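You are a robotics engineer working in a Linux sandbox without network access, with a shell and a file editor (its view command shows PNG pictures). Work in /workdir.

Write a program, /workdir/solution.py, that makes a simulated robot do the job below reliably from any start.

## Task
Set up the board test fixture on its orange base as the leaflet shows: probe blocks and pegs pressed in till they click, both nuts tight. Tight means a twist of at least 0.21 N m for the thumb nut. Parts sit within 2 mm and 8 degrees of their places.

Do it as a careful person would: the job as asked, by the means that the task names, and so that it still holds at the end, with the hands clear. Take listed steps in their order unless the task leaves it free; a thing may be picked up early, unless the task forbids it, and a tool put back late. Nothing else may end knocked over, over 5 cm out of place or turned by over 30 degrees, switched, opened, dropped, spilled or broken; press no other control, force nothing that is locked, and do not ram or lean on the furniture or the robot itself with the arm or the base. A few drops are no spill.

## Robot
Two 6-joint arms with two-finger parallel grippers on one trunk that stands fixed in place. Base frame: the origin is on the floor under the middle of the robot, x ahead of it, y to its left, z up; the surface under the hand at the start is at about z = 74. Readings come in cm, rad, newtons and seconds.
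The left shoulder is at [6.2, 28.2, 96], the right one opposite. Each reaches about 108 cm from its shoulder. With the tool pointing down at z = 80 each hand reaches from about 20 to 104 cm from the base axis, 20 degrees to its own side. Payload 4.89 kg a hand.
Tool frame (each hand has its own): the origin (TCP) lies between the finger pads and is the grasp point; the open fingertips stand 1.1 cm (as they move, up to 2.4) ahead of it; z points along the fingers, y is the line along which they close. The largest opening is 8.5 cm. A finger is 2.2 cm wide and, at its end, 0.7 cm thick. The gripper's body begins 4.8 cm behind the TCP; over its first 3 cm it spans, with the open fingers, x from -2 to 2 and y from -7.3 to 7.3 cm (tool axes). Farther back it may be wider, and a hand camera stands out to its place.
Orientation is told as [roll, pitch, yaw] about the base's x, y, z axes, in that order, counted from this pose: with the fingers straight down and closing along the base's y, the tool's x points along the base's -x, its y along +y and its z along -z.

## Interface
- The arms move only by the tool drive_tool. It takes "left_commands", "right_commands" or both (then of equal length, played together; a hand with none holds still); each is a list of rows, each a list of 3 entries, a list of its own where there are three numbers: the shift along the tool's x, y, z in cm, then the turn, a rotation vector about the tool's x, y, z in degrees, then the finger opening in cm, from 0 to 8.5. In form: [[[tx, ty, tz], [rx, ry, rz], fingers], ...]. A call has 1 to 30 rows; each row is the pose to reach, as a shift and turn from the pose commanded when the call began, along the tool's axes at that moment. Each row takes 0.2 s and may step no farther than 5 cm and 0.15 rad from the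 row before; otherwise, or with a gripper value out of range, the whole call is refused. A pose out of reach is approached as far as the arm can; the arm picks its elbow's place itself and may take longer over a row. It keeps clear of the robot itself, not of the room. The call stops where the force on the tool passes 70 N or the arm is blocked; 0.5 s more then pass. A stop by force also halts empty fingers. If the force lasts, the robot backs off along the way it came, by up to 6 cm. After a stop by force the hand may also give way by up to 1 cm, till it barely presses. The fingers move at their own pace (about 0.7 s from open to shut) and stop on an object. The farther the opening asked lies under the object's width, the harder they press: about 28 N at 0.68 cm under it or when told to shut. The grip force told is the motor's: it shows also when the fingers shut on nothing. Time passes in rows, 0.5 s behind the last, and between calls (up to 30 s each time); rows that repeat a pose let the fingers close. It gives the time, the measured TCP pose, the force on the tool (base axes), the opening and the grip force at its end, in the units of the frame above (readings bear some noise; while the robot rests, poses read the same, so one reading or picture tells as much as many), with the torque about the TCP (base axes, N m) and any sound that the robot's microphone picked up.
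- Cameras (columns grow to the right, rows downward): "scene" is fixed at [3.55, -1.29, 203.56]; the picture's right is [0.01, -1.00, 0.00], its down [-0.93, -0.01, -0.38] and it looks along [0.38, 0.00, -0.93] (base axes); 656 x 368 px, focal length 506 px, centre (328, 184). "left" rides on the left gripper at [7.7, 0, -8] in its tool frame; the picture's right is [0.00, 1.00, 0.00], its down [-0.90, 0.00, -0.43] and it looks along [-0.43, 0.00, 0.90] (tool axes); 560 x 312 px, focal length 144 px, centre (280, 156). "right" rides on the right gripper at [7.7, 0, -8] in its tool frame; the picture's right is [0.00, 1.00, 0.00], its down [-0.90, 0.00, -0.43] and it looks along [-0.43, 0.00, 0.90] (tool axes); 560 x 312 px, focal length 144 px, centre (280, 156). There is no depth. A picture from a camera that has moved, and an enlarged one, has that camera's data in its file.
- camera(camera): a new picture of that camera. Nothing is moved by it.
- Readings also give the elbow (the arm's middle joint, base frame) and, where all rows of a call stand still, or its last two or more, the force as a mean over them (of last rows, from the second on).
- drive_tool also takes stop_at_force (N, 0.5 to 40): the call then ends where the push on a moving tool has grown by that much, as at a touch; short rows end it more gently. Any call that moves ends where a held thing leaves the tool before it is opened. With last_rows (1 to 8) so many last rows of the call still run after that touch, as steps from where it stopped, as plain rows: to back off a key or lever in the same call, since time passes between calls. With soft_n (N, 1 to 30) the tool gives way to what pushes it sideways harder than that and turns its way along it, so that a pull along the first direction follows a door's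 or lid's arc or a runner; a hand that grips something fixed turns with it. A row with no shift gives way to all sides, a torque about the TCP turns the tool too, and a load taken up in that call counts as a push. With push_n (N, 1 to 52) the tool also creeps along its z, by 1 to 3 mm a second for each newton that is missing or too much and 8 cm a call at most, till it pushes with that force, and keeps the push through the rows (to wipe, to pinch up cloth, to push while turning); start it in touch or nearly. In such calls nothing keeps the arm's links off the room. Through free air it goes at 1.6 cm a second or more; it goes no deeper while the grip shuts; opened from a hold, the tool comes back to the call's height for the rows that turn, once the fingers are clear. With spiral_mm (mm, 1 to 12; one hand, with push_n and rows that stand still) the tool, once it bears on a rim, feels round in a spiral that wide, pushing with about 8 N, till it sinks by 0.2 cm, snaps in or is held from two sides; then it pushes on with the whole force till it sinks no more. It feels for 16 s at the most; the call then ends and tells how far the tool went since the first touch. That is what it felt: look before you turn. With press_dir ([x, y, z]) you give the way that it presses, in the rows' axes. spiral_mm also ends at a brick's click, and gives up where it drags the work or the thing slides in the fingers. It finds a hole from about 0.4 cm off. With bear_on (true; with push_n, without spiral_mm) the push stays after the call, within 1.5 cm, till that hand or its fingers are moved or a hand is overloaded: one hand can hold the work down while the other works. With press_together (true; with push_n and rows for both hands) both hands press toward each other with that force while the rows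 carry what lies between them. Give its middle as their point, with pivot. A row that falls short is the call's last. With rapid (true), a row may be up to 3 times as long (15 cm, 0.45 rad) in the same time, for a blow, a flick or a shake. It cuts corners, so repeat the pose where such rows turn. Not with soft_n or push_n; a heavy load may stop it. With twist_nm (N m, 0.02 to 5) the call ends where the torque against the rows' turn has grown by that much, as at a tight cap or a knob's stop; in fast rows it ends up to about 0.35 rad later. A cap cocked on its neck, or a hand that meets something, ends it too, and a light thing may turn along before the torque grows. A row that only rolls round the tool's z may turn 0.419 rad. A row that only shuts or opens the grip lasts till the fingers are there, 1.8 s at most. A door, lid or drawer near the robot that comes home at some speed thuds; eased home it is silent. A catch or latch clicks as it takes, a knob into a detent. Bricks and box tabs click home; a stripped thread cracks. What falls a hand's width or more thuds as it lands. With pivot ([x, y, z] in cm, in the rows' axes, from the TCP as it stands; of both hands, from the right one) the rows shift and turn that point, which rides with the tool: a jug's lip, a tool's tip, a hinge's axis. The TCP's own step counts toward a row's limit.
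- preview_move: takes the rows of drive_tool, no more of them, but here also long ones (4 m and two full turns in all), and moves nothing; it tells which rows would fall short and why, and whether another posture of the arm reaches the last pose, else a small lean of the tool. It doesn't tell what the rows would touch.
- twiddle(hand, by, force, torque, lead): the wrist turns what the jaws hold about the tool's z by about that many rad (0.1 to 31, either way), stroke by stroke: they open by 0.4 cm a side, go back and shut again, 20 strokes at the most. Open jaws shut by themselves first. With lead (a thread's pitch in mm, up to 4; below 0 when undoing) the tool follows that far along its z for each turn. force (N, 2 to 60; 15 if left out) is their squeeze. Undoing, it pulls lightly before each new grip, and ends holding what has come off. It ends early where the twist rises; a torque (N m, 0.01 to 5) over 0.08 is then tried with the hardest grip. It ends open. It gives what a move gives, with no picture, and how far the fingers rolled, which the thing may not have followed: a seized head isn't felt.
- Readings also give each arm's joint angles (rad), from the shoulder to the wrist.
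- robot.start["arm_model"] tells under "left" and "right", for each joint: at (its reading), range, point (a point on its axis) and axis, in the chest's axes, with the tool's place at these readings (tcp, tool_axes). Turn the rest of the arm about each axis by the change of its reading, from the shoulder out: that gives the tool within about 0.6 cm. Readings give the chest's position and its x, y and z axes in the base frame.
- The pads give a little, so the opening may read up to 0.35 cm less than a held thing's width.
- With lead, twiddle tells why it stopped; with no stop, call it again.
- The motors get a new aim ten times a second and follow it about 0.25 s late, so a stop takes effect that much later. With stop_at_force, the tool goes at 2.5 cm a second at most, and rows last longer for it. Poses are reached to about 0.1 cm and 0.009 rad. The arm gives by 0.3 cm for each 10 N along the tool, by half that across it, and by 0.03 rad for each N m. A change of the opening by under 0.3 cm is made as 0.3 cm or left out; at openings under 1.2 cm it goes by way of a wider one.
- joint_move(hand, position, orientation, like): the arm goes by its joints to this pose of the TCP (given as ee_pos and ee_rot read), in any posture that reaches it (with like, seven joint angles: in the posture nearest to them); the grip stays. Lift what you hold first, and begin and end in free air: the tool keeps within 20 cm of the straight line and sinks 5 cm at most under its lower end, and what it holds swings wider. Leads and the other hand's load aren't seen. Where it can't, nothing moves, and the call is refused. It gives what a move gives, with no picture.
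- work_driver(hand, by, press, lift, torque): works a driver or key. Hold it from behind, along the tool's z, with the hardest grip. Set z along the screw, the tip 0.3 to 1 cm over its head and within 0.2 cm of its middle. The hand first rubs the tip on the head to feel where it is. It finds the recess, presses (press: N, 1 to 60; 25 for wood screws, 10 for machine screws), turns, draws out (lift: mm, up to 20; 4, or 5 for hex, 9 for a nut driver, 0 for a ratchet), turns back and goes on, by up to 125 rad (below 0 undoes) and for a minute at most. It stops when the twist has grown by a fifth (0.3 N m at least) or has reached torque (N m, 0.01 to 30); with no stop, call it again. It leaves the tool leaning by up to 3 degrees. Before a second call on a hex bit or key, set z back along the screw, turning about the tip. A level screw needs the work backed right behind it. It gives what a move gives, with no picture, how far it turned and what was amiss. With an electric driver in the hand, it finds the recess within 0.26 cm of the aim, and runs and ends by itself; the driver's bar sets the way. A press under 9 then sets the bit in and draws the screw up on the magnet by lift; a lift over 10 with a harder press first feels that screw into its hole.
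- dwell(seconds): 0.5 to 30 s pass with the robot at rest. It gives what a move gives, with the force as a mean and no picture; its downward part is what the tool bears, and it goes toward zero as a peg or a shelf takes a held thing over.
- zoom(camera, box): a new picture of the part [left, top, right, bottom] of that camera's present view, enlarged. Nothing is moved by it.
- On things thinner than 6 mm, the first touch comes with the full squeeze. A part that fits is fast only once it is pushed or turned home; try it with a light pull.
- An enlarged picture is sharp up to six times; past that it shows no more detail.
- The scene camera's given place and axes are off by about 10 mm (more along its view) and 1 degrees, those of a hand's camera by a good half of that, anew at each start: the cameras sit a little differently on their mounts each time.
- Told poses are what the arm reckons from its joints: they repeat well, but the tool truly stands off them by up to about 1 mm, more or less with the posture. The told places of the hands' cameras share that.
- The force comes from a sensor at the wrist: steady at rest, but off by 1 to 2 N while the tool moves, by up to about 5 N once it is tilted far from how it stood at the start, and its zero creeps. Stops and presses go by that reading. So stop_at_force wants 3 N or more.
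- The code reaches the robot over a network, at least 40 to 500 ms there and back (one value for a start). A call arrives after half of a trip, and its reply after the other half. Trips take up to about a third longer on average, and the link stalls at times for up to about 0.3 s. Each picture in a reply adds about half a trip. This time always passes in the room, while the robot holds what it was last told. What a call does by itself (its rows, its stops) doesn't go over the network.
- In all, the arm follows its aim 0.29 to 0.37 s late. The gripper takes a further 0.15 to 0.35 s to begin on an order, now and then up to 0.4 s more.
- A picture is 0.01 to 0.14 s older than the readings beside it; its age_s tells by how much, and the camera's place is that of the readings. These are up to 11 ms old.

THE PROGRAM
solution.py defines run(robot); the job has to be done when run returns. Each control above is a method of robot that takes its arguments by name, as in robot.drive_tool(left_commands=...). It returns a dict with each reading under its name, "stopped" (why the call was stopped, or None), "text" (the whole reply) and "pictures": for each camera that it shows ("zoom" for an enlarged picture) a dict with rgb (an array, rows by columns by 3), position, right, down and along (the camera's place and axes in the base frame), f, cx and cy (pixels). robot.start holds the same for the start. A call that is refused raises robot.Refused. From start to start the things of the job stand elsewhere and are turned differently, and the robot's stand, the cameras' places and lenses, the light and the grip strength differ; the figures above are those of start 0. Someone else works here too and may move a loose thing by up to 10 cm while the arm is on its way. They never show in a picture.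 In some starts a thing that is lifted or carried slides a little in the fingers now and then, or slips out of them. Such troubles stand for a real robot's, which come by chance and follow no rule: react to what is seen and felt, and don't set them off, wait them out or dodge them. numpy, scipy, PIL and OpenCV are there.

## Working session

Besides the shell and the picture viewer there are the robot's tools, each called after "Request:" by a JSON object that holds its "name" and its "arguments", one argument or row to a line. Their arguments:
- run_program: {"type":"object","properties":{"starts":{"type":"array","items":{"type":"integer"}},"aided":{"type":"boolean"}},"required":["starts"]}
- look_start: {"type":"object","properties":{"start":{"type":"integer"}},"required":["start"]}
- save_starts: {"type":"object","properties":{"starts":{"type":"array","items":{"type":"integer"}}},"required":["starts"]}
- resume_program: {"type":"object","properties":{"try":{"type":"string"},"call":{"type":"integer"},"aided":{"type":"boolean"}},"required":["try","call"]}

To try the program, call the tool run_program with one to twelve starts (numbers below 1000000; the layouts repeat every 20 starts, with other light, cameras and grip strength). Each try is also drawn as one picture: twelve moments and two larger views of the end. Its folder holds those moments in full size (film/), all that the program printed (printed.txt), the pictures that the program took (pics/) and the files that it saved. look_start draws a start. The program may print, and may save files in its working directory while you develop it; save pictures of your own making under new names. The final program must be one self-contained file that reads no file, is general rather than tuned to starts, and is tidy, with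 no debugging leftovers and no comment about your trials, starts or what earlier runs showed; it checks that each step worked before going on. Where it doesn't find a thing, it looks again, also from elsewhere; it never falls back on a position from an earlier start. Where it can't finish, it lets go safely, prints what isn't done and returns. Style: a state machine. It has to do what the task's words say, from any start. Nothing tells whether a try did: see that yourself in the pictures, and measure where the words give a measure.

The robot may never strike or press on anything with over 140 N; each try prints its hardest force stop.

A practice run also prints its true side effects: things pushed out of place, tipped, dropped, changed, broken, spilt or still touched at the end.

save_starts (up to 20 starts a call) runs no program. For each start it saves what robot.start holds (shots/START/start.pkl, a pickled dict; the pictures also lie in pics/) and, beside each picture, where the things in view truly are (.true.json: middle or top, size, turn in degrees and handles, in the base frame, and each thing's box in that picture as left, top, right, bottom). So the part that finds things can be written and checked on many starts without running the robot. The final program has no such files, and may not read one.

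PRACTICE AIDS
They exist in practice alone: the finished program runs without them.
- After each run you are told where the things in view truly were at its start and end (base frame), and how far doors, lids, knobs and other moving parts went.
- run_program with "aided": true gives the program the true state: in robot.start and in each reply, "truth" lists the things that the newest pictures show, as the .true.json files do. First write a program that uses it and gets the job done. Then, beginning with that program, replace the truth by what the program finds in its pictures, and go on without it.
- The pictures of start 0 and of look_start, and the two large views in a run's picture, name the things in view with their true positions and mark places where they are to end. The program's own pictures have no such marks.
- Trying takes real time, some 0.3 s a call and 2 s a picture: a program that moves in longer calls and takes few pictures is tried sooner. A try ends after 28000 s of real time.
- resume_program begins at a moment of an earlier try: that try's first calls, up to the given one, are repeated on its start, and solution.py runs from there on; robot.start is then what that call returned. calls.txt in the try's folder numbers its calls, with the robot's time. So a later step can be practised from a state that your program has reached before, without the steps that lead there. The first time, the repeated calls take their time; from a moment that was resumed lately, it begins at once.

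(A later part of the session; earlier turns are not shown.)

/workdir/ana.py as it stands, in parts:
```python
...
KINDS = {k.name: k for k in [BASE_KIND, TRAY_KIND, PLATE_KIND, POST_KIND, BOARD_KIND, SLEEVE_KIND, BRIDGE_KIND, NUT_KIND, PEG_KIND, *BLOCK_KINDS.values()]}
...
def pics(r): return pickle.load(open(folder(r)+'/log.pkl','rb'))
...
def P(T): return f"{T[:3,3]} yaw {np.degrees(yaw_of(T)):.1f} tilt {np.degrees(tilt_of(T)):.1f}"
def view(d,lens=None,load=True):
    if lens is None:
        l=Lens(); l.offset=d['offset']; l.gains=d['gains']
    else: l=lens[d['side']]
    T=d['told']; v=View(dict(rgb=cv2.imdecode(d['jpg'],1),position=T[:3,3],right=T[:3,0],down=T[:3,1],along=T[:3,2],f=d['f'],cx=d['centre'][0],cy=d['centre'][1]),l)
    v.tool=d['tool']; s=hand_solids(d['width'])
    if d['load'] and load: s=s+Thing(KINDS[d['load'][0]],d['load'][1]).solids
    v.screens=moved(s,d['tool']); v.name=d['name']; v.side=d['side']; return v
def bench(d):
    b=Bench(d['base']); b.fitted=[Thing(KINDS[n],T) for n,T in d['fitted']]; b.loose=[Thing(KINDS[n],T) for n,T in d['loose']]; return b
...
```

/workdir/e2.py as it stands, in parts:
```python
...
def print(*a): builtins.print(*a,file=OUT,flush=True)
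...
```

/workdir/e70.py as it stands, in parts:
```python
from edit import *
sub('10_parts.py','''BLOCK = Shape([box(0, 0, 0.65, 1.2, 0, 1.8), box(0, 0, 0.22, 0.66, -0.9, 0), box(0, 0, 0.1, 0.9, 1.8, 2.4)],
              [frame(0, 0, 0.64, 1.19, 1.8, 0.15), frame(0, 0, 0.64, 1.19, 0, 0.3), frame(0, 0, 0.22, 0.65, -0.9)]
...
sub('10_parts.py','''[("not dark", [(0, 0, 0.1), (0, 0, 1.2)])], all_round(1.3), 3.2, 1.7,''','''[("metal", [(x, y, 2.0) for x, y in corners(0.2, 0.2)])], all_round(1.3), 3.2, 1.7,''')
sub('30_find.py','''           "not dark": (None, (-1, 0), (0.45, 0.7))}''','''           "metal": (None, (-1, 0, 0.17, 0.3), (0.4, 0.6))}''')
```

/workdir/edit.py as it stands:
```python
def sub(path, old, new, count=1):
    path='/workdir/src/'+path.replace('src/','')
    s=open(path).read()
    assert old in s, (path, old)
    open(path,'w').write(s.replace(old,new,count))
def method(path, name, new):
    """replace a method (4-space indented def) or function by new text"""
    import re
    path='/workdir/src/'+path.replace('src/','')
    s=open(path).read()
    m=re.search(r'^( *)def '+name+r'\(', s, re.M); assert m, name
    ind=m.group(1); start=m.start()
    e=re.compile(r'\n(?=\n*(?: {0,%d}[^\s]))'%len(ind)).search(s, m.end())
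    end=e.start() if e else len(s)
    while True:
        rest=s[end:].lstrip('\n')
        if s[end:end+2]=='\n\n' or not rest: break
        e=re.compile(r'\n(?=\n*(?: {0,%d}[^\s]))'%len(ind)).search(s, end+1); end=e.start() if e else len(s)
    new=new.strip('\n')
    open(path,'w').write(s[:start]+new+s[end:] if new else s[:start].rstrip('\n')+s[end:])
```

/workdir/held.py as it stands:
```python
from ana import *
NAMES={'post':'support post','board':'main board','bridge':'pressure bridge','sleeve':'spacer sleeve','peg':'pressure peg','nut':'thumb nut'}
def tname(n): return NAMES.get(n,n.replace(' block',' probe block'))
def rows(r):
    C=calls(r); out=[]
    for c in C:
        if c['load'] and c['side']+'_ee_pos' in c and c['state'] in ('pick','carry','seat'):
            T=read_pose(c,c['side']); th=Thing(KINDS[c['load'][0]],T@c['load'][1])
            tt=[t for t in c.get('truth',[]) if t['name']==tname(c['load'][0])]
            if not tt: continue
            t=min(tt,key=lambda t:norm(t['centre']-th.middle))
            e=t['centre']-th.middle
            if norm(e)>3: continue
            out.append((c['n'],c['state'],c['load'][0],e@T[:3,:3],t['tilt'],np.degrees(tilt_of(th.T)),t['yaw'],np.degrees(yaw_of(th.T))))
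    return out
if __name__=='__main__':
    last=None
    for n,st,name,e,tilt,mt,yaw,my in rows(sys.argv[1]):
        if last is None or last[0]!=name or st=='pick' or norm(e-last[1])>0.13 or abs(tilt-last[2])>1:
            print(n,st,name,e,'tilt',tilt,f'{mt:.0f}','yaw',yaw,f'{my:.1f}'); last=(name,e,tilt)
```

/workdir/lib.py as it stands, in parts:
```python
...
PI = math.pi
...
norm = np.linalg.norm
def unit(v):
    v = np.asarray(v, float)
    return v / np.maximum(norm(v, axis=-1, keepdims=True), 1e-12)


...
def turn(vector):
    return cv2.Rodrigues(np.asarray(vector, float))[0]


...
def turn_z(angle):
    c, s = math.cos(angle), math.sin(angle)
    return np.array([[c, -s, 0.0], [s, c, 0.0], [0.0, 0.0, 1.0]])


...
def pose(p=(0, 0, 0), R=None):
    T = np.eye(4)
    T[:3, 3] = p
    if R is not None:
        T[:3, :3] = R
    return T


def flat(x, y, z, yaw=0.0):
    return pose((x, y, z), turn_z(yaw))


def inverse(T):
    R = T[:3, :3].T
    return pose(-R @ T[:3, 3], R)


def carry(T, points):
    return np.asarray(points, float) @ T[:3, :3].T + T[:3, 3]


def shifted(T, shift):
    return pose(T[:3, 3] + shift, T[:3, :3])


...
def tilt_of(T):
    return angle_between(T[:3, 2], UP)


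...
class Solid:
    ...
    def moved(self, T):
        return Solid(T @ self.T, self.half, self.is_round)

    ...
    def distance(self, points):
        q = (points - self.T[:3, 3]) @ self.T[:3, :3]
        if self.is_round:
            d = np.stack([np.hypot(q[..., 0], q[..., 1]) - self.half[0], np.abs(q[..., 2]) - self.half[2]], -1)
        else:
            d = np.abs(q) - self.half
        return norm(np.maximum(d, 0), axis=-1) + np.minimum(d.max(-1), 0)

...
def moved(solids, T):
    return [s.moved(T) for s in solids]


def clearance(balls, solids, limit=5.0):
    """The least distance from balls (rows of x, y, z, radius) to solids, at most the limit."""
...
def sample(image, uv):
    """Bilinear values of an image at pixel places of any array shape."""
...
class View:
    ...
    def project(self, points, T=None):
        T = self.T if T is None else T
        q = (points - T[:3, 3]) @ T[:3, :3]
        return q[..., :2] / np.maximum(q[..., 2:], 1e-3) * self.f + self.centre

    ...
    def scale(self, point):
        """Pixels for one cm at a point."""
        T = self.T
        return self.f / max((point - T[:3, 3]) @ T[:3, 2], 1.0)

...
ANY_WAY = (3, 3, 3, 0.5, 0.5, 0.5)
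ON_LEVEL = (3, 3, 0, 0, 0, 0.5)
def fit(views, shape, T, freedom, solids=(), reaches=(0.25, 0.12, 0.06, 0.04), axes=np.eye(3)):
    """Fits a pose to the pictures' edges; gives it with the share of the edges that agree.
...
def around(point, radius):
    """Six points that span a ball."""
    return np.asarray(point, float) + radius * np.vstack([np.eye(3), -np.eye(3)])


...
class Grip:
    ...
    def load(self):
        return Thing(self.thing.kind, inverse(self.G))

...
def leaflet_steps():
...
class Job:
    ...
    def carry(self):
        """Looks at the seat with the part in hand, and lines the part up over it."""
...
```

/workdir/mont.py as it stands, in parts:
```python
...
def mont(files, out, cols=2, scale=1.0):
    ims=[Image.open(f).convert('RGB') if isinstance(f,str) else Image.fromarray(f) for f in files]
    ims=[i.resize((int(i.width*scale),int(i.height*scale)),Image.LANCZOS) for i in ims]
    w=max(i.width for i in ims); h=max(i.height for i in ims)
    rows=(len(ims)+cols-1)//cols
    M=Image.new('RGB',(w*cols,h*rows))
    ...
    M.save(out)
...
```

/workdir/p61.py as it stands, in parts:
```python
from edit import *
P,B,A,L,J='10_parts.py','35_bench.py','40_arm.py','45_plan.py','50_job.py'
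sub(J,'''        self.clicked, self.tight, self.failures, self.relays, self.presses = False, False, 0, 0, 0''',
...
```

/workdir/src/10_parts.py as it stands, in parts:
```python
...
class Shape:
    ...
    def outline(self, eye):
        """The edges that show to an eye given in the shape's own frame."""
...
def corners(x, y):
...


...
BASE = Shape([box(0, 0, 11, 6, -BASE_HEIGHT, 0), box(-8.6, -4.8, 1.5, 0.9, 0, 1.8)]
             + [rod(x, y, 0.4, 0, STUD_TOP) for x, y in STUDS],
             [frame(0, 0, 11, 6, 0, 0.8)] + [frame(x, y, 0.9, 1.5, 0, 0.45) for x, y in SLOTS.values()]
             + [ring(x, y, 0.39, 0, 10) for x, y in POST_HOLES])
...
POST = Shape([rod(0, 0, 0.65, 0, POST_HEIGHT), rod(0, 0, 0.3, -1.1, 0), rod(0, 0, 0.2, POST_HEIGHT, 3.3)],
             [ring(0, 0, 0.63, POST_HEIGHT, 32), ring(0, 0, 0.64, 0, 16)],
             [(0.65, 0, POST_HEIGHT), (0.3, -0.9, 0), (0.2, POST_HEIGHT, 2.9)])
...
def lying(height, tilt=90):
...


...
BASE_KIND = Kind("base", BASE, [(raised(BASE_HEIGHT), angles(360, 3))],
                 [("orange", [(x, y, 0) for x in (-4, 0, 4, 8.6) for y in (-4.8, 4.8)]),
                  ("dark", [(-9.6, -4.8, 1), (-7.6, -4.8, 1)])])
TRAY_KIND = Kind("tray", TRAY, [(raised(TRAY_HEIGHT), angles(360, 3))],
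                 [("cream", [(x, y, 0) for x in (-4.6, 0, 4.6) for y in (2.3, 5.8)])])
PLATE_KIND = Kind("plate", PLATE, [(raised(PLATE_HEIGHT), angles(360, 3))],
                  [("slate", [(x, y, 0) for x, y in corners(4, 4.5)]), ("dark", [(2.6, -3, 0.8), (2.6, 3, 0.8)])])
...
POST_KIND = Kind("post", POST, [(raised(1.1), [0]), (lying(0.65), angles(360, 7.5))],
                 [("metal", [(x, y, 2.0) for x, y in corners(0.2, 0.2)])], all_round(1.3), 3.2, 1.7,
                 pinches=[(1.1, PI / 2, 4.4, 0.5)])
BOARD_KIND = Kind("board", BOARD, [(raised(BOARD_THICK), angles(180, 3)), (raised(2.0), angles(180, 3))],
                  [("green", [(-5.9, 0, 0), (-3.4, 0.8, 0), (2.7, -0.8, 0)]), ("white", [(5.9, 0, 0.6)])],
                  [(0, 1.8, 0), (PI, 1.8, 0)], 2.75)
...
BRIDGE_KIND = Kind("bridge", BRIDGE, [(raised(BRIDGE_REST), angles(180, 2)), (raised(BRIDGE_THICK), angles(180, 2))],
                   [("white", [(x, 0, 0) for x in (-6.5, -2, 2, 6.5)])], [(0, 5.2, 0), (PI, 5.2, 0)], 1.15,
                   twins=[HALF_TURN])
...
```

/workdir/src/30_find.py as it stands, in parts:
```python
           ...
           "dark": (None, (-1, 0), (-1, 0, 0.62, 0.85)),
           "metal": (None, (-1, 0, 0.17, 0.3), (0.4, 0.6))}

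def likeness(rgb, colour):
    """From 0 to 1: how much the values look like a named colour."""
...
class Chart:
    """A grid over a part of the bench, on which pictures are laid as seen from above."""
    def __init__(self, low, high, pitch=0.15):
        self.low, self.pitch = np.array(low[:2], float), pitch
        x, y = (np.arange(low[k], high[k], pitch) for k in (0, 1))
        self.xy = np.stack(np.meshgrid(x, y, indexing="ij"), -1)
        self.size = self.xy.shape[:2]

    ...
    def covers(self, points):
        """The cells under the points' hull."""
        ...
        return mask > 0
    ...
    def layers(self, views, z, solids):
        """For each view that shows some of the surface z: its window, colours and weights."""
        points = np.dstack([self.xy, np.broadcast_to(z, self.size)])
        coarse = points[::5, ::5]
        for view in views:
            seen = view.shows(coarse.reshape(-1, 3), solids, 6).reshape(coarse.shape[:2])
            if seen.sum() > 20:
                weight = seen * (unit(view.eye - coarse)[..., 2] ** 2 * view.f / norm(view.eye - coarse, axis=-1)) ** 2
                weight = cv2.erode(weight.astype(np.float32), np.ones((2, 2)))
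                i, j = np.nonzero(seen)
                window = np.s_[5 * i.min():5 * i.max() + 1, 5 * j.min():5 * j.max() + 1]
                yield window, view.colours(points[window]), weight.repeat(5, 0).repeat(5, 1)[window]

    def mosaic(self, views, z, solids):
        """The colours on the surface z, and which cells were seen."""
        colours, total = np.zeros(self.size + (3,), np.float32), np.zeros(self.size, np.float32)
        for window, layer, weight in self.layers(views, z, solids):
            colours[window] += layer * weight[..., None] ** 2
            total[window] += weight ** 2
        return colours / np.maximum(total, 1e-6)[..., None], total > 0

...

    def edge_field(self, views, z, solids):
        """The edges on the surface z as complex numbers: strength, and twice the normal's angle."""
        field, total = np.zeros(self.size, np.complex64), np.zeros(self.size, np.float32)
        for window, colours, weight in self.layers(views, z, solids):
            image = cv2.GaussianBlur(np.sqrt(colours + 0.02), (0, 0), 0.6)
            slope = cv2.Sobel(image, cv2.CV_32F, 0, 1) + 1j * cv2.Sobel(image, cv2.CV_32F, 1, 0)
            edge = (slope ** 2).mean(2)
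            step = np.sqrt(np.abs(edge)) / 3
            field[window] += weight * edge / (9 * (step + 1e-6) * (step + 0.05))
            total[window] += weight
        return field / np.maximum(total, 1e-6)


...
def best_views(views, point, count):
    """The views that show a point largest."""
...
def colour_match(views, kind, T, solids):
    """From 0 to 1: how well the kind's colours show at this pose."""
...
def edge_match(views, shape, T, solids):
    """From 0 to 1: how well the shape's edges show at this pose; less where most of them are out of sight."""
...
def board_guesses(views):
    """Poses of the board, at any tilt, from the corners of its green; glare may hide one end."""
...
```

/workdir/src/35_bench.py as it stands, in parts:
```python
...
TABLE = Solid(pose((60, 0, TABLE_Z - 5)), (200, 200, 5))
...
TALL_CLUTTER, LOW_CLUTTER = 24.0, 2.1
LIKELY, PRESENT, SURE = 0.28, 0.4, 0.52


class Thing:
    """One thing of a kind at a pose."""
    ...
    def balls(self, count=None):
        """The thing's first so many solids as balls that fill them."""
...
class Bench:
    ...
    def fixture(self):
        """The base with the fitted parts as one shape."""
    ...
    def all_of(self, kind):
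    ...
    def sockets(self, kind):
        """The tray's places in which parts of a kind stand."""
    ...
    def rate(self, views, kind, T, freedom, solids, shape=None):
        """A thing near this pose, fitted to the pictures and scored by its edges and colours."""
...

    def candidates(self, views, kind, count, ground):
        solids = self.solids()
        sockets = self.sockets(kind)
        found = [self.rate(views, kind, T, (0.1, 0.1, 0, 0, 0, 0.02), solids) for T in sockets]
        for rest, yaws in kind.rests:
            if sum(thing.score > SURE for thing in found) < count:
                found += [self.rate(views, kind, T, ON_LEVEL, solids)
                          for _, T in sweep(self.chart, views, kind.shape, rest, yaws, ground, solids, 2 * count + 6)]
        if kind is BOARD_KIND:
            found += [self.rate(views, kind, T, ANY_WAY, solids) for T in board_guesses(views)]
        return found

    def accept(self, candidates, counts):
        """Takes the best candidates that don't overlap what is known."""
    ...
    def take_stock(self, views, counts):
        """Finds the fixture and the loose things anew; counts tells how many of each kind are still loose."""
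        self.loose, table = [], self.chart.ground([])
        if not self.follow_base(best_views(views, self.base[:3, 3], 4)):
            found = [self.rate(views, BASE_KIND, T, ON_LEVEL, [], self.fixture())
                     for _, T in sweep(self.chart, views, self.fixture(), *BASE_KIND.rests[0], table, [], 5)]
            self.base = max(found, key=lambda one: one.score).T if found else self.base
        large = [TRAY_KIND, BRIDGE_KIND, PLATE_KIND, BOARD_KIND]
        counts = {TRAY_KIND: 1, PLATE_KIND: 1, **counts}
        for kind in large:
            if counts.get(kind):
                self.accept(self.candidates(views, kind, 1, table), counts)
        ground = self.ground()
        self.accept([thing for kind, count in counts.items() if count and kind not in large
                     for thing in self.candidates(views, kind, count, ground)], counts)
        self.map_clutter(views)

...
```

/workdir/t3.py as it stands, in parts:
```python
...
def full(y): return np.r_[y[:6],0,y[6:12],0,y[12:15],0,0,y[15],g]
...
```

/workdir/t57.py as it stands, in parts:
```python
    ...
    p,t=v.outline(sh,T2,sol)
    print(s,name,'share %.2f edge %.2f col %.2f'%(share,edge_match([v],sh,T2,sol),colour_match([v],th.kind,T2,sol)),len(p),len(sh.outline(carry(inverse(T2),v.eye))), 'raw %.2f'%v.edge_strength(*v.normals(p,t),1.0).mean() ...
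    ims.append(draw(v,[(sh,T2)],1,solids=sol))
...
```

```bash
cd /workdir; cat > e71.py <<'E'
from edit import *
sub('10_parts.py','''[("metal", [(x, y, 2.0) for x, y in corners(0.2, 0.2)])]''','''[("metal", [(x, y, 2.15) for x, y in corners(0.25, 0.25)])]''')
sub('30_find.py','''(None, (-1, 0, 0.17, 0.3), (0.4, 0.6))}''','''(None, (-1, 0, 0.12, 0.22), (0.5, 0.7))}''')
sub('30_find.py','''        self.low, self.pitch = np.array(low[:2], float), pitch
''','''        self.low, self.high, self.pitch = np.array(low[:2], float), np.array(high[:2], float), pitch
''')
method('30_find.py','ground','''
    def part(self, points, margin):
        """The chart of so much of this one as lies around some points."""
        points = np.clip(points[:, :2], self.low, self.high)
        return Chart(np.maximum(points.min(0) - margin, self.low), np.minimum(points.max(0) + margin, self.high))
''')
sub('30_find.py','''        """For each view that shows some of the surface z: its window, colours and weights."""
        points = np.dstack([self.xy, np.broadcast_to(z, self.size)])''','''        """For each view that shows some of the level z: its window, colours and weights."""
        points = np.dstack([self.xy, np.full(self.size, z)])''')
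sub('30_find.py','"""The colours on the surface z, and','"""The colours on the level z, and')
method('30_find.py','edge_field','''
    def edge_field(self, views, z, solids, colour):
        """The edges on the level z, chiefly those of a colour, as complex numbers: strength, and twice the normal's angle."""
        field, total = np.zeros(self.size, np.complex64), np.zeros(self.size, np.float32)
        for window, colours, weight in self.layers(views, z, solids):
            image = cv2.GaussianBlur(np.sqrt(colours + 0.02), (0, 0), 0.6)
            slope = cv2.Sobel(image, cv2.CV_32F, 0, 1) + 1j * cv2.Sobel(image, cv2.CV_32F, 1, 0)
            edge = (slope ** 2).mean(2)
            step = np.sqrt(np.abs(edge)) / 3
            near = 0.4 + 0.6 * cv2.dilate(likeness(colours, colour), np.ones((7, 7)))
            field[window] += weight * near * edge / (9 * (step + 1e-6) * (step + 0.05))
            total[window] += weight
        return field / np.maximum(total, 1e-6)
''')
method('30_find.py','sweep','''
def sweep(chart, views, kind, rest, yaws, support, solids, count):
    """The poses that best match the pictures' edges, of a thing that rests as given at any place and yaw on a support."""
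    shape, chart, ground = kind.shape, chart.part(support.corners(), 3), support.corners()[:, 2].max()
    middle = carry(rest, shape.middle)
    edges = shape.outline(carry(inverse(rest), middle + (0, 0.01, 500)))
    points, tangents = carry(rest, edges[:, :3]), edges[:, 3:] @ rest[:3, :3].T
    level = np.median(points[:, 2])
    keep = (np.abs(points[:, 2] - level) < 0.7) & (np.abs(tangents[:, 2]) < 0.9)
    points, angles = points[keep] - middle, np.arctan2(tangents[keep, 1], tangents[keep, 0])
    size = [fft.next_fast_len(n) for n in chart.size]
    spectrum = fft.fft2(chart.edge_field(views, ground + level, solids, kind.marks[0][0]), size)
    best, best_yaw = np.zeros(size, np.float32), np.zeros(size, np.float32)
    for yaw in yaws:
        pattern = np.zeros(size, np.complex64)
        cells = np.round((points @ turn_z(yaw).T)[:, :2] / chart.pitch).astype(int) % size
        np.add.at(pattern, tuple(cells.T), -np.exp(2j * (angles + yaw)) / len(angles))
        score = fft.ifft2(spectrum * fft.fft2(pattern).conj()).real
        best_yaw[score > best] = yaw
        best = np.maximum(best, score)
    best = best[:chart.size[0], :chart.size[1]] * chart.covers(support.corners())
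    peaks = np.argwhere((best == cv2.dilate(best, np.ones((7, 7)))) & (best > 0.15))
    return [flat(*chart.xy[i, j], ground, best_yaw[i, j]) @ shifted(rest, -middle * (1, 1, 0))
            for i, j in peaks[np.argsort(-best[tuple(peaks.T)])][:count]]
''')
method('35_bench.py','ground','''
    def supports(self):
        """The things with level tops on which a part can lie."""
        return ([TABLE, BASE.solids[0].moved(self.base)]
                + [part.solids[0].moved(self.base) for part in self.fitted if part.kind in (BOARD_KIND, BRIDGE_KIND)]
                + [thing.solids[0] for thing in self.loose if thing.kind in (TRAY_KIND, PLATE_KIND, BRIDGE_KIND)])
''')
method('35_bench.py','candidates','''
    def tumbled(self, views, thing, solids):
        """The thing at the tilt that suits the pictures best, about the same middle."""
        kind, middle = thing.kind, thing.middle
        solids = [solid for solid in solids if solid.distance(middle) < 8]
        found = [self.rate(views, kind, pose(middle - R @ kind.shape.middle, R), ANY_WAY, solids)
                 for R in TILTS[::4 if kind.is_round else 1]]
        found = [self.rate(views, kind, one.T, ANY_WAY, solids) for one in sorted(found, key=lambda one: -one.score)[:8]]
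        return max(found, key=lambda one: one.score * (clearance(one.balls(), solids + [TABLE]) > -0.3))

    def candidates(self, views, kind, count, supports):
        solids = self.solids()
        found = [self.rate(views, kind, T, (0.1, 0.1, 0, 0, 0, 0.02), solids) for T in self.sockets(kind)]
        if sum(thing.score > SURE for thing in found) < count:
            found += [self.rate(views, kind, T, ON_LEVEL, solids)
                      for (rest, yaws), support in itertools.product(kind.rests, supports)
                      for T in sweep(self.chart, views, kind, rest, yaws, support, solids, count + 5 + 8 * (support is TABLE))]
        if kind is BOARD_KIND:
            found += [self.rate(views, kind, T, ANY_WAY, solids) for T in board_guesses(views)]
        return found
''')
sub('35_bench.py','''        self.loose, table = [], self.chart.ground([])
''','''        self.loose = []
''')
sub('35_bench.py','''                     for _, T in sweep(self.chart, views, self.fixture(), *BASE_KIND.rests[0], table, [], 5)]''','''                     for T in sweep(self.chart, views, BASE_KIND, *BASE_KIND.rests[0], TABLE, [], 5)]''')
sub('35_bench.py','''self.candidates(views, kind, 1, table), counts)
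        ground = self.ground()
''','''self.candidates(views, kind, 1, [TABLE]), counts)
''')
sub('35_bench.py','''self.candidates(views, kind, count, ground)], counts)''','''self.candidates(views, kind, count, self.supports())], counts)''')
sub('35_bench.py','''LIKELY, PRESENT, SURE = 0.28, 0.4, 0.52
''','''LIKELY, PRESENT, SURE = 0.28, 0.4, 0.52
TILTS = [turn_z(yaw) @ turn((0, tilt, 0)) @ turn_z(spin) for tilt in angles(181, 30)
         for yaw in np.linspace(0, 2 * PI, round(11 * math.sin(tilt)) + 1, endpoint=False) for spin in angles(180, 45)]
''')
E
python e71.py; python build.py; cat > t65.py <<'E'
from ana import *
from held import tname
import time
D=pickle.load(open('data/drops.pkl','rb'))
COUNTS=collections.Counter(s.kind for s in leaflet_steps())
def stock(e):
    V=[view(d) for d in e['views']]; b=bench(e['views'][0]); kind=KINDS[e['kind']]
    counts=COUNTS-collections.Counter(t.kind for t in b.fitted)
    b.loose=[t for t in b.loose if t.kind in (TRAY_KIND,PLATE_KIND,BRIDGE_KIND,BOARD_KIND)]
    return V,b,kind,counts
if __name__=='__main__':
  sel=D[int(sys.argv[1])::2] if sys.argv[1] in '01' else [e for e in D if f"{e['run']}:{e['n']}" in sys.argv[1:]]
  for e in sel:
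    V,b,kind,counts=stock(e); t0=time.time()
    c=b.candidates(V,kind,counts[kind],b.supports()); b.accept(c,counts)
    tr=[t for t in e['truth'] if t['name']==tname(kind.name) and not any(norm(carry(b.base,f.middle)-t['centre'])<.5 for f in b.fitted)]
    out=[]
    for th in b.all_of(kind):
        t=min(tr,key=lambda t:norm(t['centre']-th.middle)) if tr else None
        ok=t is not None and norm(t['centre']-th.middle)<1.5
        if ok: tr=[x for x in tr if x is not t]
        out.append(f"{th.score:.2f}"+(f"(e{norm(t['centre']-th.middle):.1f} t{np.degrees(tilt_of(th.T)):.0f}/{t['tilt']})" if ok else f"?{th.middle.round(0)}"))
    rej=[t for t in c if not any(norm(o.middle-t.middle)<1.5 for o in b.all_of(kind))]; rej=max(rej,key=lambda t:t.score) if rej else None
    print(e['run'],e['n'],kind.name,'%.0fs'%(time.time()-t0),' '.join(out),'MISSED' if tr else '',[t['centre'] for t in tr] or '',rej and f"next {rej.score:.2f} {rej.middle.round(0)}",flush=True)
E
cat > two.sh <<'E'
(OMP_NUM_THREADS=1 python $1 0 $2 > /tmp/a.txt 2>&1 & OMP_NUM_THREADS=1 python $1 1 $2 > /tmp/b.txt 2>&1; wait); cat /tmp/a.txt /tmp/b.txt
E
time bash two.sh t65.py | sort
```

```text
22_39 58 red block 5s 0.78(e0.1 t0/0)   next 0.24 [62. -5. 78.]
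23_40 119 blue block 5s 0.34(e0.5 t0/30)   next 0.28 [64. -3. 78.]
23_41 140 blue block 6s 0.69(e0.1 t90/90)   next 0.28 [69.  2. 78.]
23_41 242 post 6s 0.66(e0.1 t0/0) 0.65(e0.1 t0/0) 0.63(e0.1 t0/0) 0.50(e0.1 t90/90)   next 0.44 [83. 56. 76.]
23_41 301 post 6s 0.55(e0.1 t0/0) 0.44?[84. 58. 75.] 0.44?[79. 55. 76.] MISSED [[57.8, 7.9, 74.7], [60.5, 3.6, 74.7]] next 0.42 [85. 57. 76.]
23_41 383 post 6s 0.39?[ 47. -31.  75.] 0.39?[53. 12. 77.] MISSED [[57.8, 7.9, 74.7], [70.2, 17.1, 74.7]] next 0.38 [53. -8. 77.]
23_41 79 yellow block 0s 0.75(e0.1 t0/0)   next 0.08 [63. 21. 79.]
23_43 143 blue block 5s 0.68(e0.0 t0/0)   next 0.26 [61. -6. 78.]
23_43 204 green block 5s 0.66(e0.1 t90/90)   next 0.37 [60. 43. 76.]
23_43 384 sleeve 6s 0.87(e0.0 t0/0)   next 0.46 [ 88. -10.  75.]
23_43 472 nut 7s 0.85?[ 38. -33.  75.] 0.72?[ 70. -11.  78.]   next 0.34 [67. -8. 81.]
23_43 58 red block 5s 0.75(e0.1 t0/0)   next 0.33 [65. -7. 79.]
23_43 580 nut 7s 0.74?[68. -7. 84.]   next 0.35 [67. -9. 81.]
23_43 642 peg 5s 0.71?[63. 10. 75.] 0.71(e0.0 t83/83) 0.65(e0.1 t83/83) 0.57(e0.1 t83/83)   next 0.35 [45.  4. 75.]
23_43 719 peg 5s 0.74(e0.0 t83/83) 0.72(e0.1 t83/83) 0.62(e0.1 t83/83)   next 0.35 [58. -8. 78.]
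23_43 801 peg 5s 0.73(e0.1 t83/83) 0.72(e0.0 t83/83)   next 0.33 [ 88. -37.  75.]
23_43 882 peg 4s 0.70(e0.1 t83/83)   next 0.31 [58. -9. 80.]
23_44 118 green block 6s 0.65(e0.1 t90/90)   next 0.38 [71. 50. 75.]
23_44 219 post 0s 0.71(e0.1 t0/0) 0.68(e0.0 t0/0) 0.66(e0.0 t0/0) 0.65(e0.1 t0/0)   None
23_44 275 post 6s 0.61(e0.1 t90/90) 0.60(e0.1 t0/0) 0.59(e0.0 t0/0)   next 0.47 [ 50. -26.  75.]
23_44 336 post 6s 0.43(e0.3 t90/90) 0.43?[ 51. -11.  77.] MISSED [[76.0, 13.4, 78.7]] next 0.42 [ 50. -26.  75.]
23_45 257 yellow block 0s 0.77(e0.1 t0/0)   next 0.06 [59. 23. 79.]
23_45 312 blue block 6s 0.67(e0.1 t90/90)   next 0.39 [64.  6. 78.]
23_45 468 post 5s 0.69(e0.0 t0/0) 0.66(e0.0 t0/0) 0.65(e0.0 t0/0) 0.50?[93. 53. 75.] MISSED [[76.5, 1.9, 74.7]] next 0.47 [ 43. -13.  76.]
23_45 541 post 6s 0.47?[78. 56. 75.] 0.46?[80. 57. 76.] MISSED [[60.5, 1.2, 77.9], [76.5, 1.9, 74.7]] next 0.41 [60.  1. 78.]
23_45 58 red block 5s 0.67(e0.1 t90/90)   next 0.21 [64.  1. 78.]
23_46 171 blue block 6s 0.71(e0.1 t90/90)   next 0.24 [69. -8. 78.]
23_46 337 post 0s 0.65(e0.1 t0/0) 0.58(e0.1 t0/0) 0.57(e0.1 t0/0) 0.54(e0.1 t0/0)   None
23_46 398 post 6s 0.66(e0.1 t0/0) 0.65(e0.1 t0/0) 0.49(e0.2 t90/90)   next 0.41 [ 54. -31.  75.]
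23_46 462 post 6s 0.47(e0.4 t90/90) 0.42?[82. 46. 75.] MISSED [[59.3, -14.6, 74.7]] next 0.42 [97. 20. 75.]
23_46 59 red block 5s 0.63(e0.1 t90/90)   next 0.31 [69. -4. 78.]
23_49 188 post 7s 0.61(e0.0 t0/0) 0.61(e0.1 t0/0) 0.57(e0.0 t0/0) 0.51(e0.1 t90/90)   next 0.45 [ 77. -13.  75.]
23_49 270 post 6s 0.40?[36. -6. 77.] MISSED [[58.5, 5.3, 77.9]] next 0.40 [67. 56. 75.]
23_49 79 yellow block 6s 0.75(e0.0 t0/0)   next 0.39 [32. -4. 75.]
23_51 101 blue block 6s 0.46(e0.2 t90/90)   next 0.46 [54.  7. 78.]
23_54 194 blue block 5s 0.67(e0.1 t90/90)   next 0.28 [64. -3. 78.]
23_54 361 post 7s 0.71(e0.1 t0/0) 0.64(e0.0 t0/0) 0.46(e0.2 t90/90)   next 0.39 [42.  4. 76.]
23_54 59 red block 5s 0.62(e0.1 t90/90)   next 0.33 [64.  1. 78.]
23_55 289 green block 5s 0.69(e0.1 t90/90)   next 0.43 [85. 58. 76.]
23_55 538 nut 8s 0.81?[ 40. -25.  75.] 0.76?[43. -1. 75.]   next 0.40 [67. 16. 75.]
23_55 615 nut 7s 0.74?[61.  4. 78.]   next 0.51 [67. 16. 75.]
23_55 721 peg 5s 0.73?[46. 37. 75.] 0.73(e0.0 t83/83) 0.70(e0.1 t83/83)   next 0.31 [69.  0. 80.]
23_55 78 yellow block 6s 0.67(e0.1 t90/90)   next 0.40 [42. -5. 75.]
23_55 799 peg 5s 0.75(e0.0 t83/83) 0.73(e0.1 t83/83)   next 0.35 [64. -3. 80.]
23_55 867 peg 5s 0.67(e0.1 t83/83)   next 0.29 [ 66. -18.  75.]
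23_57 117 green block 6s 0.37?[55. 58. 76.] MISSED [[57.8, 2.9, 78.5]] next 0.37 [55. 53. 76.]
23_59 173 green block 6s 0.68(e0.1 t90/90)   next 0.38 [89. 50. 75.]
23_59 58 red block 5s 0.72(e0.1 t90/90)   next 0.23 [62. -5. 78.]
real	2m19.106s
user	4m14.160s
sys	0m0.578s
```

```bash
cd /workdir; cat > t66.py <<'E'
from t65 import *
from t61 import tiles
ims=[]
for key,c in [('23_41:301',(57.8,7.9,74.7)),('23_41:301',(60.5,3.6,74.7)),('23_41:383',(70.2,17.1,74.7)),('23_45:468',(76.5,1.9,74.7)),('23_46:462',(59.3,-14.6,74.7)),('23_44:336',(76,13.4,78.7)),('23_49:270',(58.5,5.3,77.9)),('23_45:541',(60.5,1.2,77.9))]:
    e=next(e for e in D if f"{e['run']}:{e['n']}"==key); V,b,kind,counts=stock(e); c=np.array(c)-(0,0,.05)
    R=[b.rate(V,kind,pose(c-R@POST.middle,R),ON_LEVEL,b.solids()) for R in [turn_z(a)@lying(0)[:3,:3] for a in angles(360,15)]]
    th=max(R,key=lambda t:t.score); W=best_views(V,c,4)
    print(key,P(th.T),'%.2f'%th.score,'share %.2f'%fit(W,POST,th.T,ON_LEVEL,b.solids(),reaches=(.1,))[1],'edge %.2f'%edge_match(W,POST,th.T,b.solids()),'col %.2f'%colour_match(W,kind,th.T,b.solids()))
    from crop import crops
    for v in W:
        uv=v.project(around(c,3.5)); cc=v.project(c[None])[0]; h=int(np.ptp(uv,axis=0).max()/2)+1
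        im=cv2.copyMakeBorder(np.ascontiguousarray(v.rgb),h,h,h,h,0); x,y=int(cc[0])+h,int(cc[1])+h
        ims.append(cv2.resize(im[y-h:y+h,x-h:x+h],(190,190),interpolation=cv2.INTER_CUBIC))
mont(ims,'v/a.png',8,1.0)
E
OMP_NUM_THREADS=1 python t66.py
```

```text
23_41:301 [57.96  8.86 74.65] yaw 80.2 tilt 90.0 0.50 share 0.65 edge 0.42 col 1.00
23_41:301 [61.5   3.82 74.65] yaw 11.7 tilt 90.0 0.46 share 0.48 edge 0.42 col 1.00
23_41:383 [70.77 16.26 74.65] yaw -59.5 tilt 90.0 0.59 share 0.67 edge 0.53 col 1.00
23_45:468 [77.11  2.63 74.65] yaw 46.3 tilt 90.0 0.44 share 0.52 edge 0.40 col 0.98
23_46:462 [ 58.44 -14.94  74.65] yaw -163.4 tilt 90.0 0.56 share 0.63 edge 0.49 col 1.00
23_44:336 [76.72 14.21 78.65] yaw 49.6 tilt 90.0 0.48 share 0.62 edge 0.37 col 0.99
23_49:270 [58.11  6.25 77.85] yaw 112.1 tilt 90.0 0.49 share 0.59 edge 0.43 col 0.97
23_45:541 [60.36  2.22 77.85] yaw 95.5 tilt 90.0 0.57 share 0.67 edge 0.48 col 1.00
```

View /workdir/v/a.png

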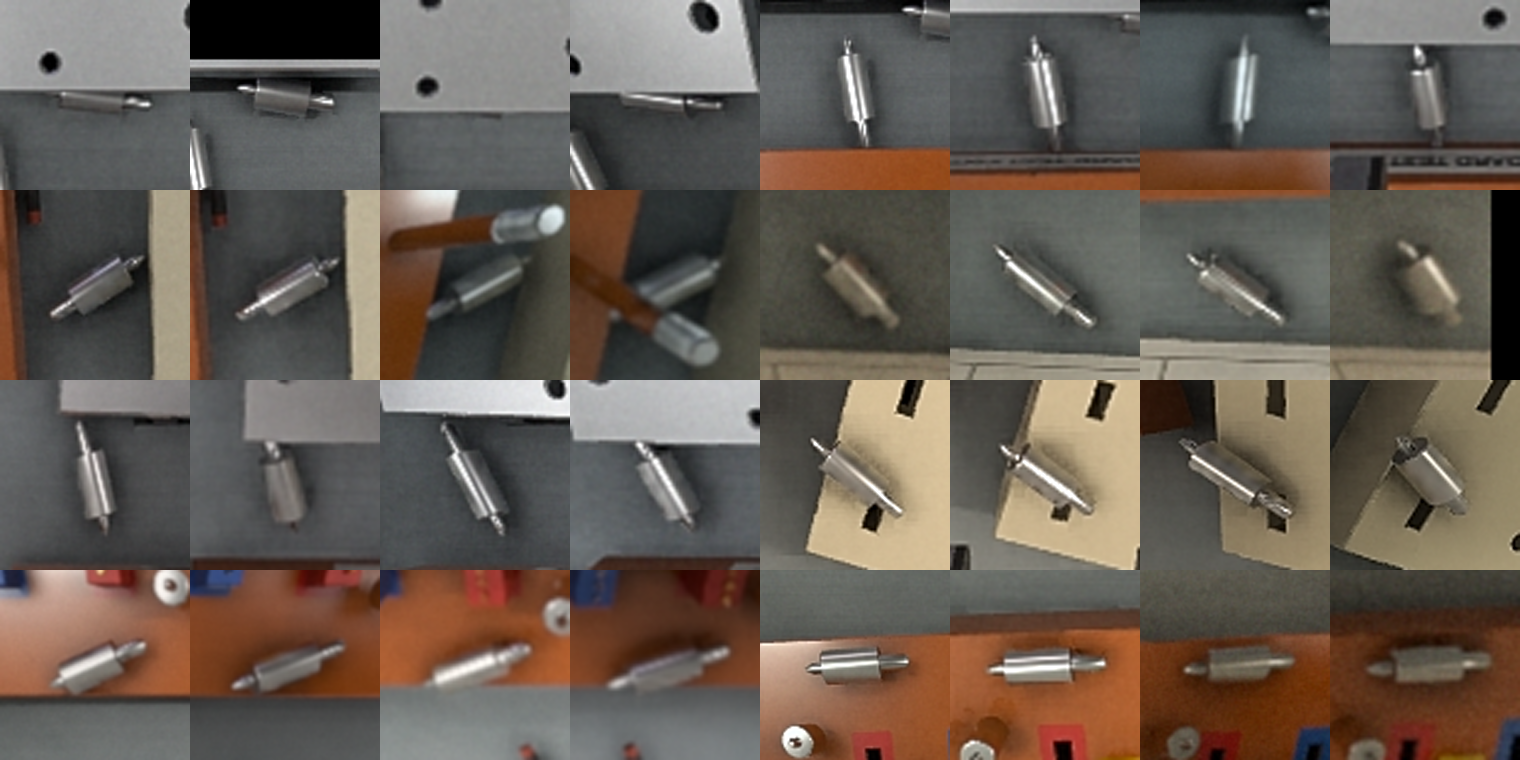

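```bash
cd /workdir; cat > t67.py <<'E'
from t65 import *
def halo(views,kind,T,solids):
    out=[]
    for v in views:
        P_,tan=v.outline(kind.shape,T,solids)
        if len(P_)<6: continue
        uv=v.project(P_); hull=cv2.convexHull(uv.astype(np.float32))[:,0]; c=hull.mean(0)
        pts=np.vstack([np.linspace(a,b,max(1,int(norm(b-a)/v.scale(P_[0])/.3)),endpoint=False) for a,b in zip(hull,np.roll(hull,1,0))])
        ring_=pts+unit(pts-c)*0.45*v.scale(P_[0])
        im=np.sqrt(v.image()); inside=np.sqrt(v.colours(carry(T,[(0,0,z) for z in np.linspace(.3,2.1,7)]))).mean(0)
        d=norm(sample(im,ring_)-inside,axis=1); out.append(np.percentile(d,20))
    return np.mean(out) if out else 0
for e in [e for e in D if e['kind']=='post'][int(sys.argv[1])::2]:
    V,b,kind,counts=stock(e); sol=b.solids()
    tr=[np.array(t['centre']) for t in e['truth'] if t['name']=='support post' and t['tilt']>60]
    if not tr: continue
    F=[view(d,lens={v.side:v.lens for v in V}) for d in pics(e['run']) if d['name']=='survey'][:12]
    rows=[]
    for k,s in enumerate(b.supports()):
        for rank,T in enumerate(sweep(b.chart,V,kind,*kind.rests[1],s,sol,150 if k==0 else 25)):
            th=b.rate(V,kind,T,ON_LEVEL,sol)
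            if th.score>.3 and clearance(th.balls(1),sol)>-.45:
                true=any(norm(th.middle-c)<.7 for c in tr); near=any(norm(th.middle-c)<2.5 for c in tr)
                if true or not near: rows.append((th.score,true,k,rank,halo(best_views(V,th.middle,4),kind,th.T,sol),b.rate(F,kind,th.T,ON_LEVEL,sol).score,th.middle.round(0)[:2]))
    rows.sort(key=lambda r:-r[0])
    f=lambda r:f"{r[0]:.2f}/s{r[2]}#{r[3]}/h{r[4]:.2f}/was{r[5]:.2f}"
    print(e['run'],e['n'],len(tr),'TRUE',[f(r) for r in rows if r[1]][:3],'\n    FALSE',[f(r) for r in rows if not r[1]][:4],'\n    by halo',[f(r) for r in sorted(rows,key=lambda r:-r[0]*min(r[4],.2)) if not r[1]][:2],'by new',[f(r)+str(r[6]) for r in sorted(rows,key=lambda r:r[5]-r[0]) if not r[1]][:2],flush=True)
E
time bash two.sh t67.py | tr -d "',"
```

```text
23_41 242 1 TRUE [0.50/s1#1/h0.87/was0.00] 
    FALSE [0.42/s0#106/h0.28/was0.43 0.41/s3#5/h0.11/was0.45 0.40/s3#1/h0.09/was0.42 0.40/s0#57/h0.21/was0.45] 
    by halo [0.42/s0#106/h0.28/was0.43 0.40/s0#57/h0.21/was0.45] by new [0.32/s0#63/h0.07/was0.27[86. 57.] 0.33/s0#86/h0.04/was0.28[83. 45.]]
23_41 383 2 TRUE [0.60/s0#32/h0.59/was0.11] 
    FALSE [0.45/s0#39/h0.10/was0.40 0.45/s0#120/h0.07/was0.29 0.44/s0#78/h0.12/was0.38 0.43/s0#26/h0.19/was0.10] 
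    by halo [0.43/s0#26/h0.19/was0.10 0.37/s0#101/h0.39/was0.26] by new [0.39/s0#97/h0.11/was0.00[ 51. -34.] 0.35/s0#60/h0.04/was0.00[ 34. -42.]]
23_44 275 1 TRUE [0.61/s1#0/h0.45/was0.00] 
    FALSE [0.48/s0#81/h0.13/was0.21 0.48/s0#23/h0.14/was0.44 0.47/s0#10/h0.25/was0.51 0.46/s0#4/h0.03/was0.31] 
    by halo [0.47/s0#10/h0.25/was0.51 0.43/s0#2/h0.33/was0.24] by new [0.41/s0#142/h0.10/was0.00[94. 50.] 0.41/s0#101/h0.10/was0.00[100.   9.]]
23_45 468 1 TRUE [0.44/s0#120/h0.31/was0.07] 
    FALSE [0.50/s0#2/h0.10/was0.00 0.46/s0#36/h0.07/was0.30 0.45/s0#39/h0.07/was0.43 0.45/s0#81/h0.32/was0.46] 
    by halo [0.45/s0#81/h0.32/was0.46 0.43/s0#20/h0.42/was0.43] by new [0.50/s0#2/h0.10/was0.00[93. 53.] 0.30/s0#3/h0.16/was0.00[93. 55.]]
23_46 462 2 TRUE [0.56/s0#34/h0.58/was0.06 0.47/s1#0/h0.42/was0.03] 
    FALSE [0.45/s0#43/h0.12/was0.44 0.44/s0#52/h0.14/was0.40 0.42/s0#0/h0.09/was0.40 0.42/s0#14/h0.23/was0.00] 
    by halo [0.42/s0#14/h0.23/was0.00 0.40/s0#81/h0.21/was0.43] by new [0.42/s0#14/h0.23/was0.00[97. 20.] 0.40/s0#17/h0.12/was0.00[98. 42.]]
23_49 270 1 TRUE [0.48/s1#8/h0.45/was0.00] 
    FALSE [0.44/s0#122/h0.19/was0.40 0.41/s0#45/h0.10/was0.40 0.40/s3#2/h0.06/was0.38 0.40/s0#1/h0.12/was0.36] 
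    by halo [0.44/s0#122/h0.19/was0.40 0.39/s0#33/h0.19/was0.39] by new [0.33/s0#81/h0.05/was0.20[82. 27.] 0.30/s0#82/h0.21/was0.23[38. 16.]]
23_41 301 2 TRUE [0.45/s0#91/h0.70/was0.07] 
    FALSE [0.49/s0#79/h0.07/was0.29 0.49/s0#17/h0.11/was0.35 0.47/s0#54/h0.12/was0.38 0.44/s0#14/h0.13/was0.42] 
    by halo [0.39/s0#21/h0.22/was0.17 0.39/s0#71/h0.29/was0.00] by new [0.39/s0#71/h0.29/was0.00[91. 54.] 0.35/s0#116/h0.01/was0.03[42. 23.]]
23_44 336 2 TRUE [0.43/s1#1/h0.42/was0.00 0.42/s2#10/h0.15/was0.07] 
    FALSE [0.48/s0#22/h0.14/was0.44 0.43/s3#0/h0.14/was0.37 0.42/s0#28/h0.12/was0.43 0.42/s0#0/h0.28/was0.51] 
    by halo [0.42/s0#0/h0.28/was0.51 0.41/s0#19/h0.22/was0.51] by new [0.36/s0#87/h0.03/was0.00[42. 56.] 0.36/s0#84/h0.03/was0.00[ 33. -44.]]
23_45 541 2 TRUE [0.49/s0#112/h0.46/was0.07 0.41/s1#0/h0.46/was0.00] 
    FALSE [0.47/s0#12/h0.07/was0.22 0.44/s0#16/h0.02/was0.32 0.44/s0#17/h0.10/was0.34 0.43/s0#18/h0.03/was0.27] 
    by halo [0.37/s0#19/h0.21/was0.02 0.36/s0#138/h0.32/was0.31] by new [0.40/s0#37/h0.02/was0.00[95. 25.] 0.37/s0#19/h0.21/was0.02[77. 56.]]
23_46 398 1 TRUE [0.49/s1#0/h0.45/was0.06] 
    FALSE [0.45/s0#31/h0.03/was0.28 0.44/s0#53/h0.08/was0.44 0.43/s0#79/h0.10/was0.31 0.42/s0#81/h0.13/was0.41] 
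    by halo [0.35/s3#6/h0.23/was0.18 0.34/s4#3/h0.23/was0.29] by new [0.37/s0#77/h0.11/was0.00[92. 46.] 0.37/s0#72/h0.03/was0.00[ 34. -43.]]
23_49 188 1 TRUE [0.51/s1#0/h0.53/was0.00] 
    FALSE [0.46/s0#109/h0.11/was0.45 0.45/s0#15/h0.12/was0.41 0.45/s0#146/h0.08/was0.43 0.44/s0#133/h0.18/was0.45] 
    by halo [0.44/s0#133/h0.18/was0.45 0.38/s3#6/h0.17/was0.32] by new [0.39/s0#39/h0.01/was0.00[ 19. -40.] 0.38/s0#101/h0.01/was0.00[ 19. -33.]]
23_54 361 1 TRUE [0.46/s1#0/h0.70/was0.00] 
    FALSE [0.52/s0#55/h0.13/was0.40 0.50/s0#47/h0.09/was0.40 0.47/s0#145/h0.23/was0.45 0.46/s0#35/h0.06/was0.16] 
    by halo [0.47/s0#145/h0.23/was0.45 0.52/s0#55/h0.13/was0.40] by new [0.40/s0#80/h0.02/was0.00[ 29. -38.] 0.40/s0#61/h0.08/was0.00[87. 51.]]
real	1m20.546s
user	2m35.654s
sys	0m1.283s
```

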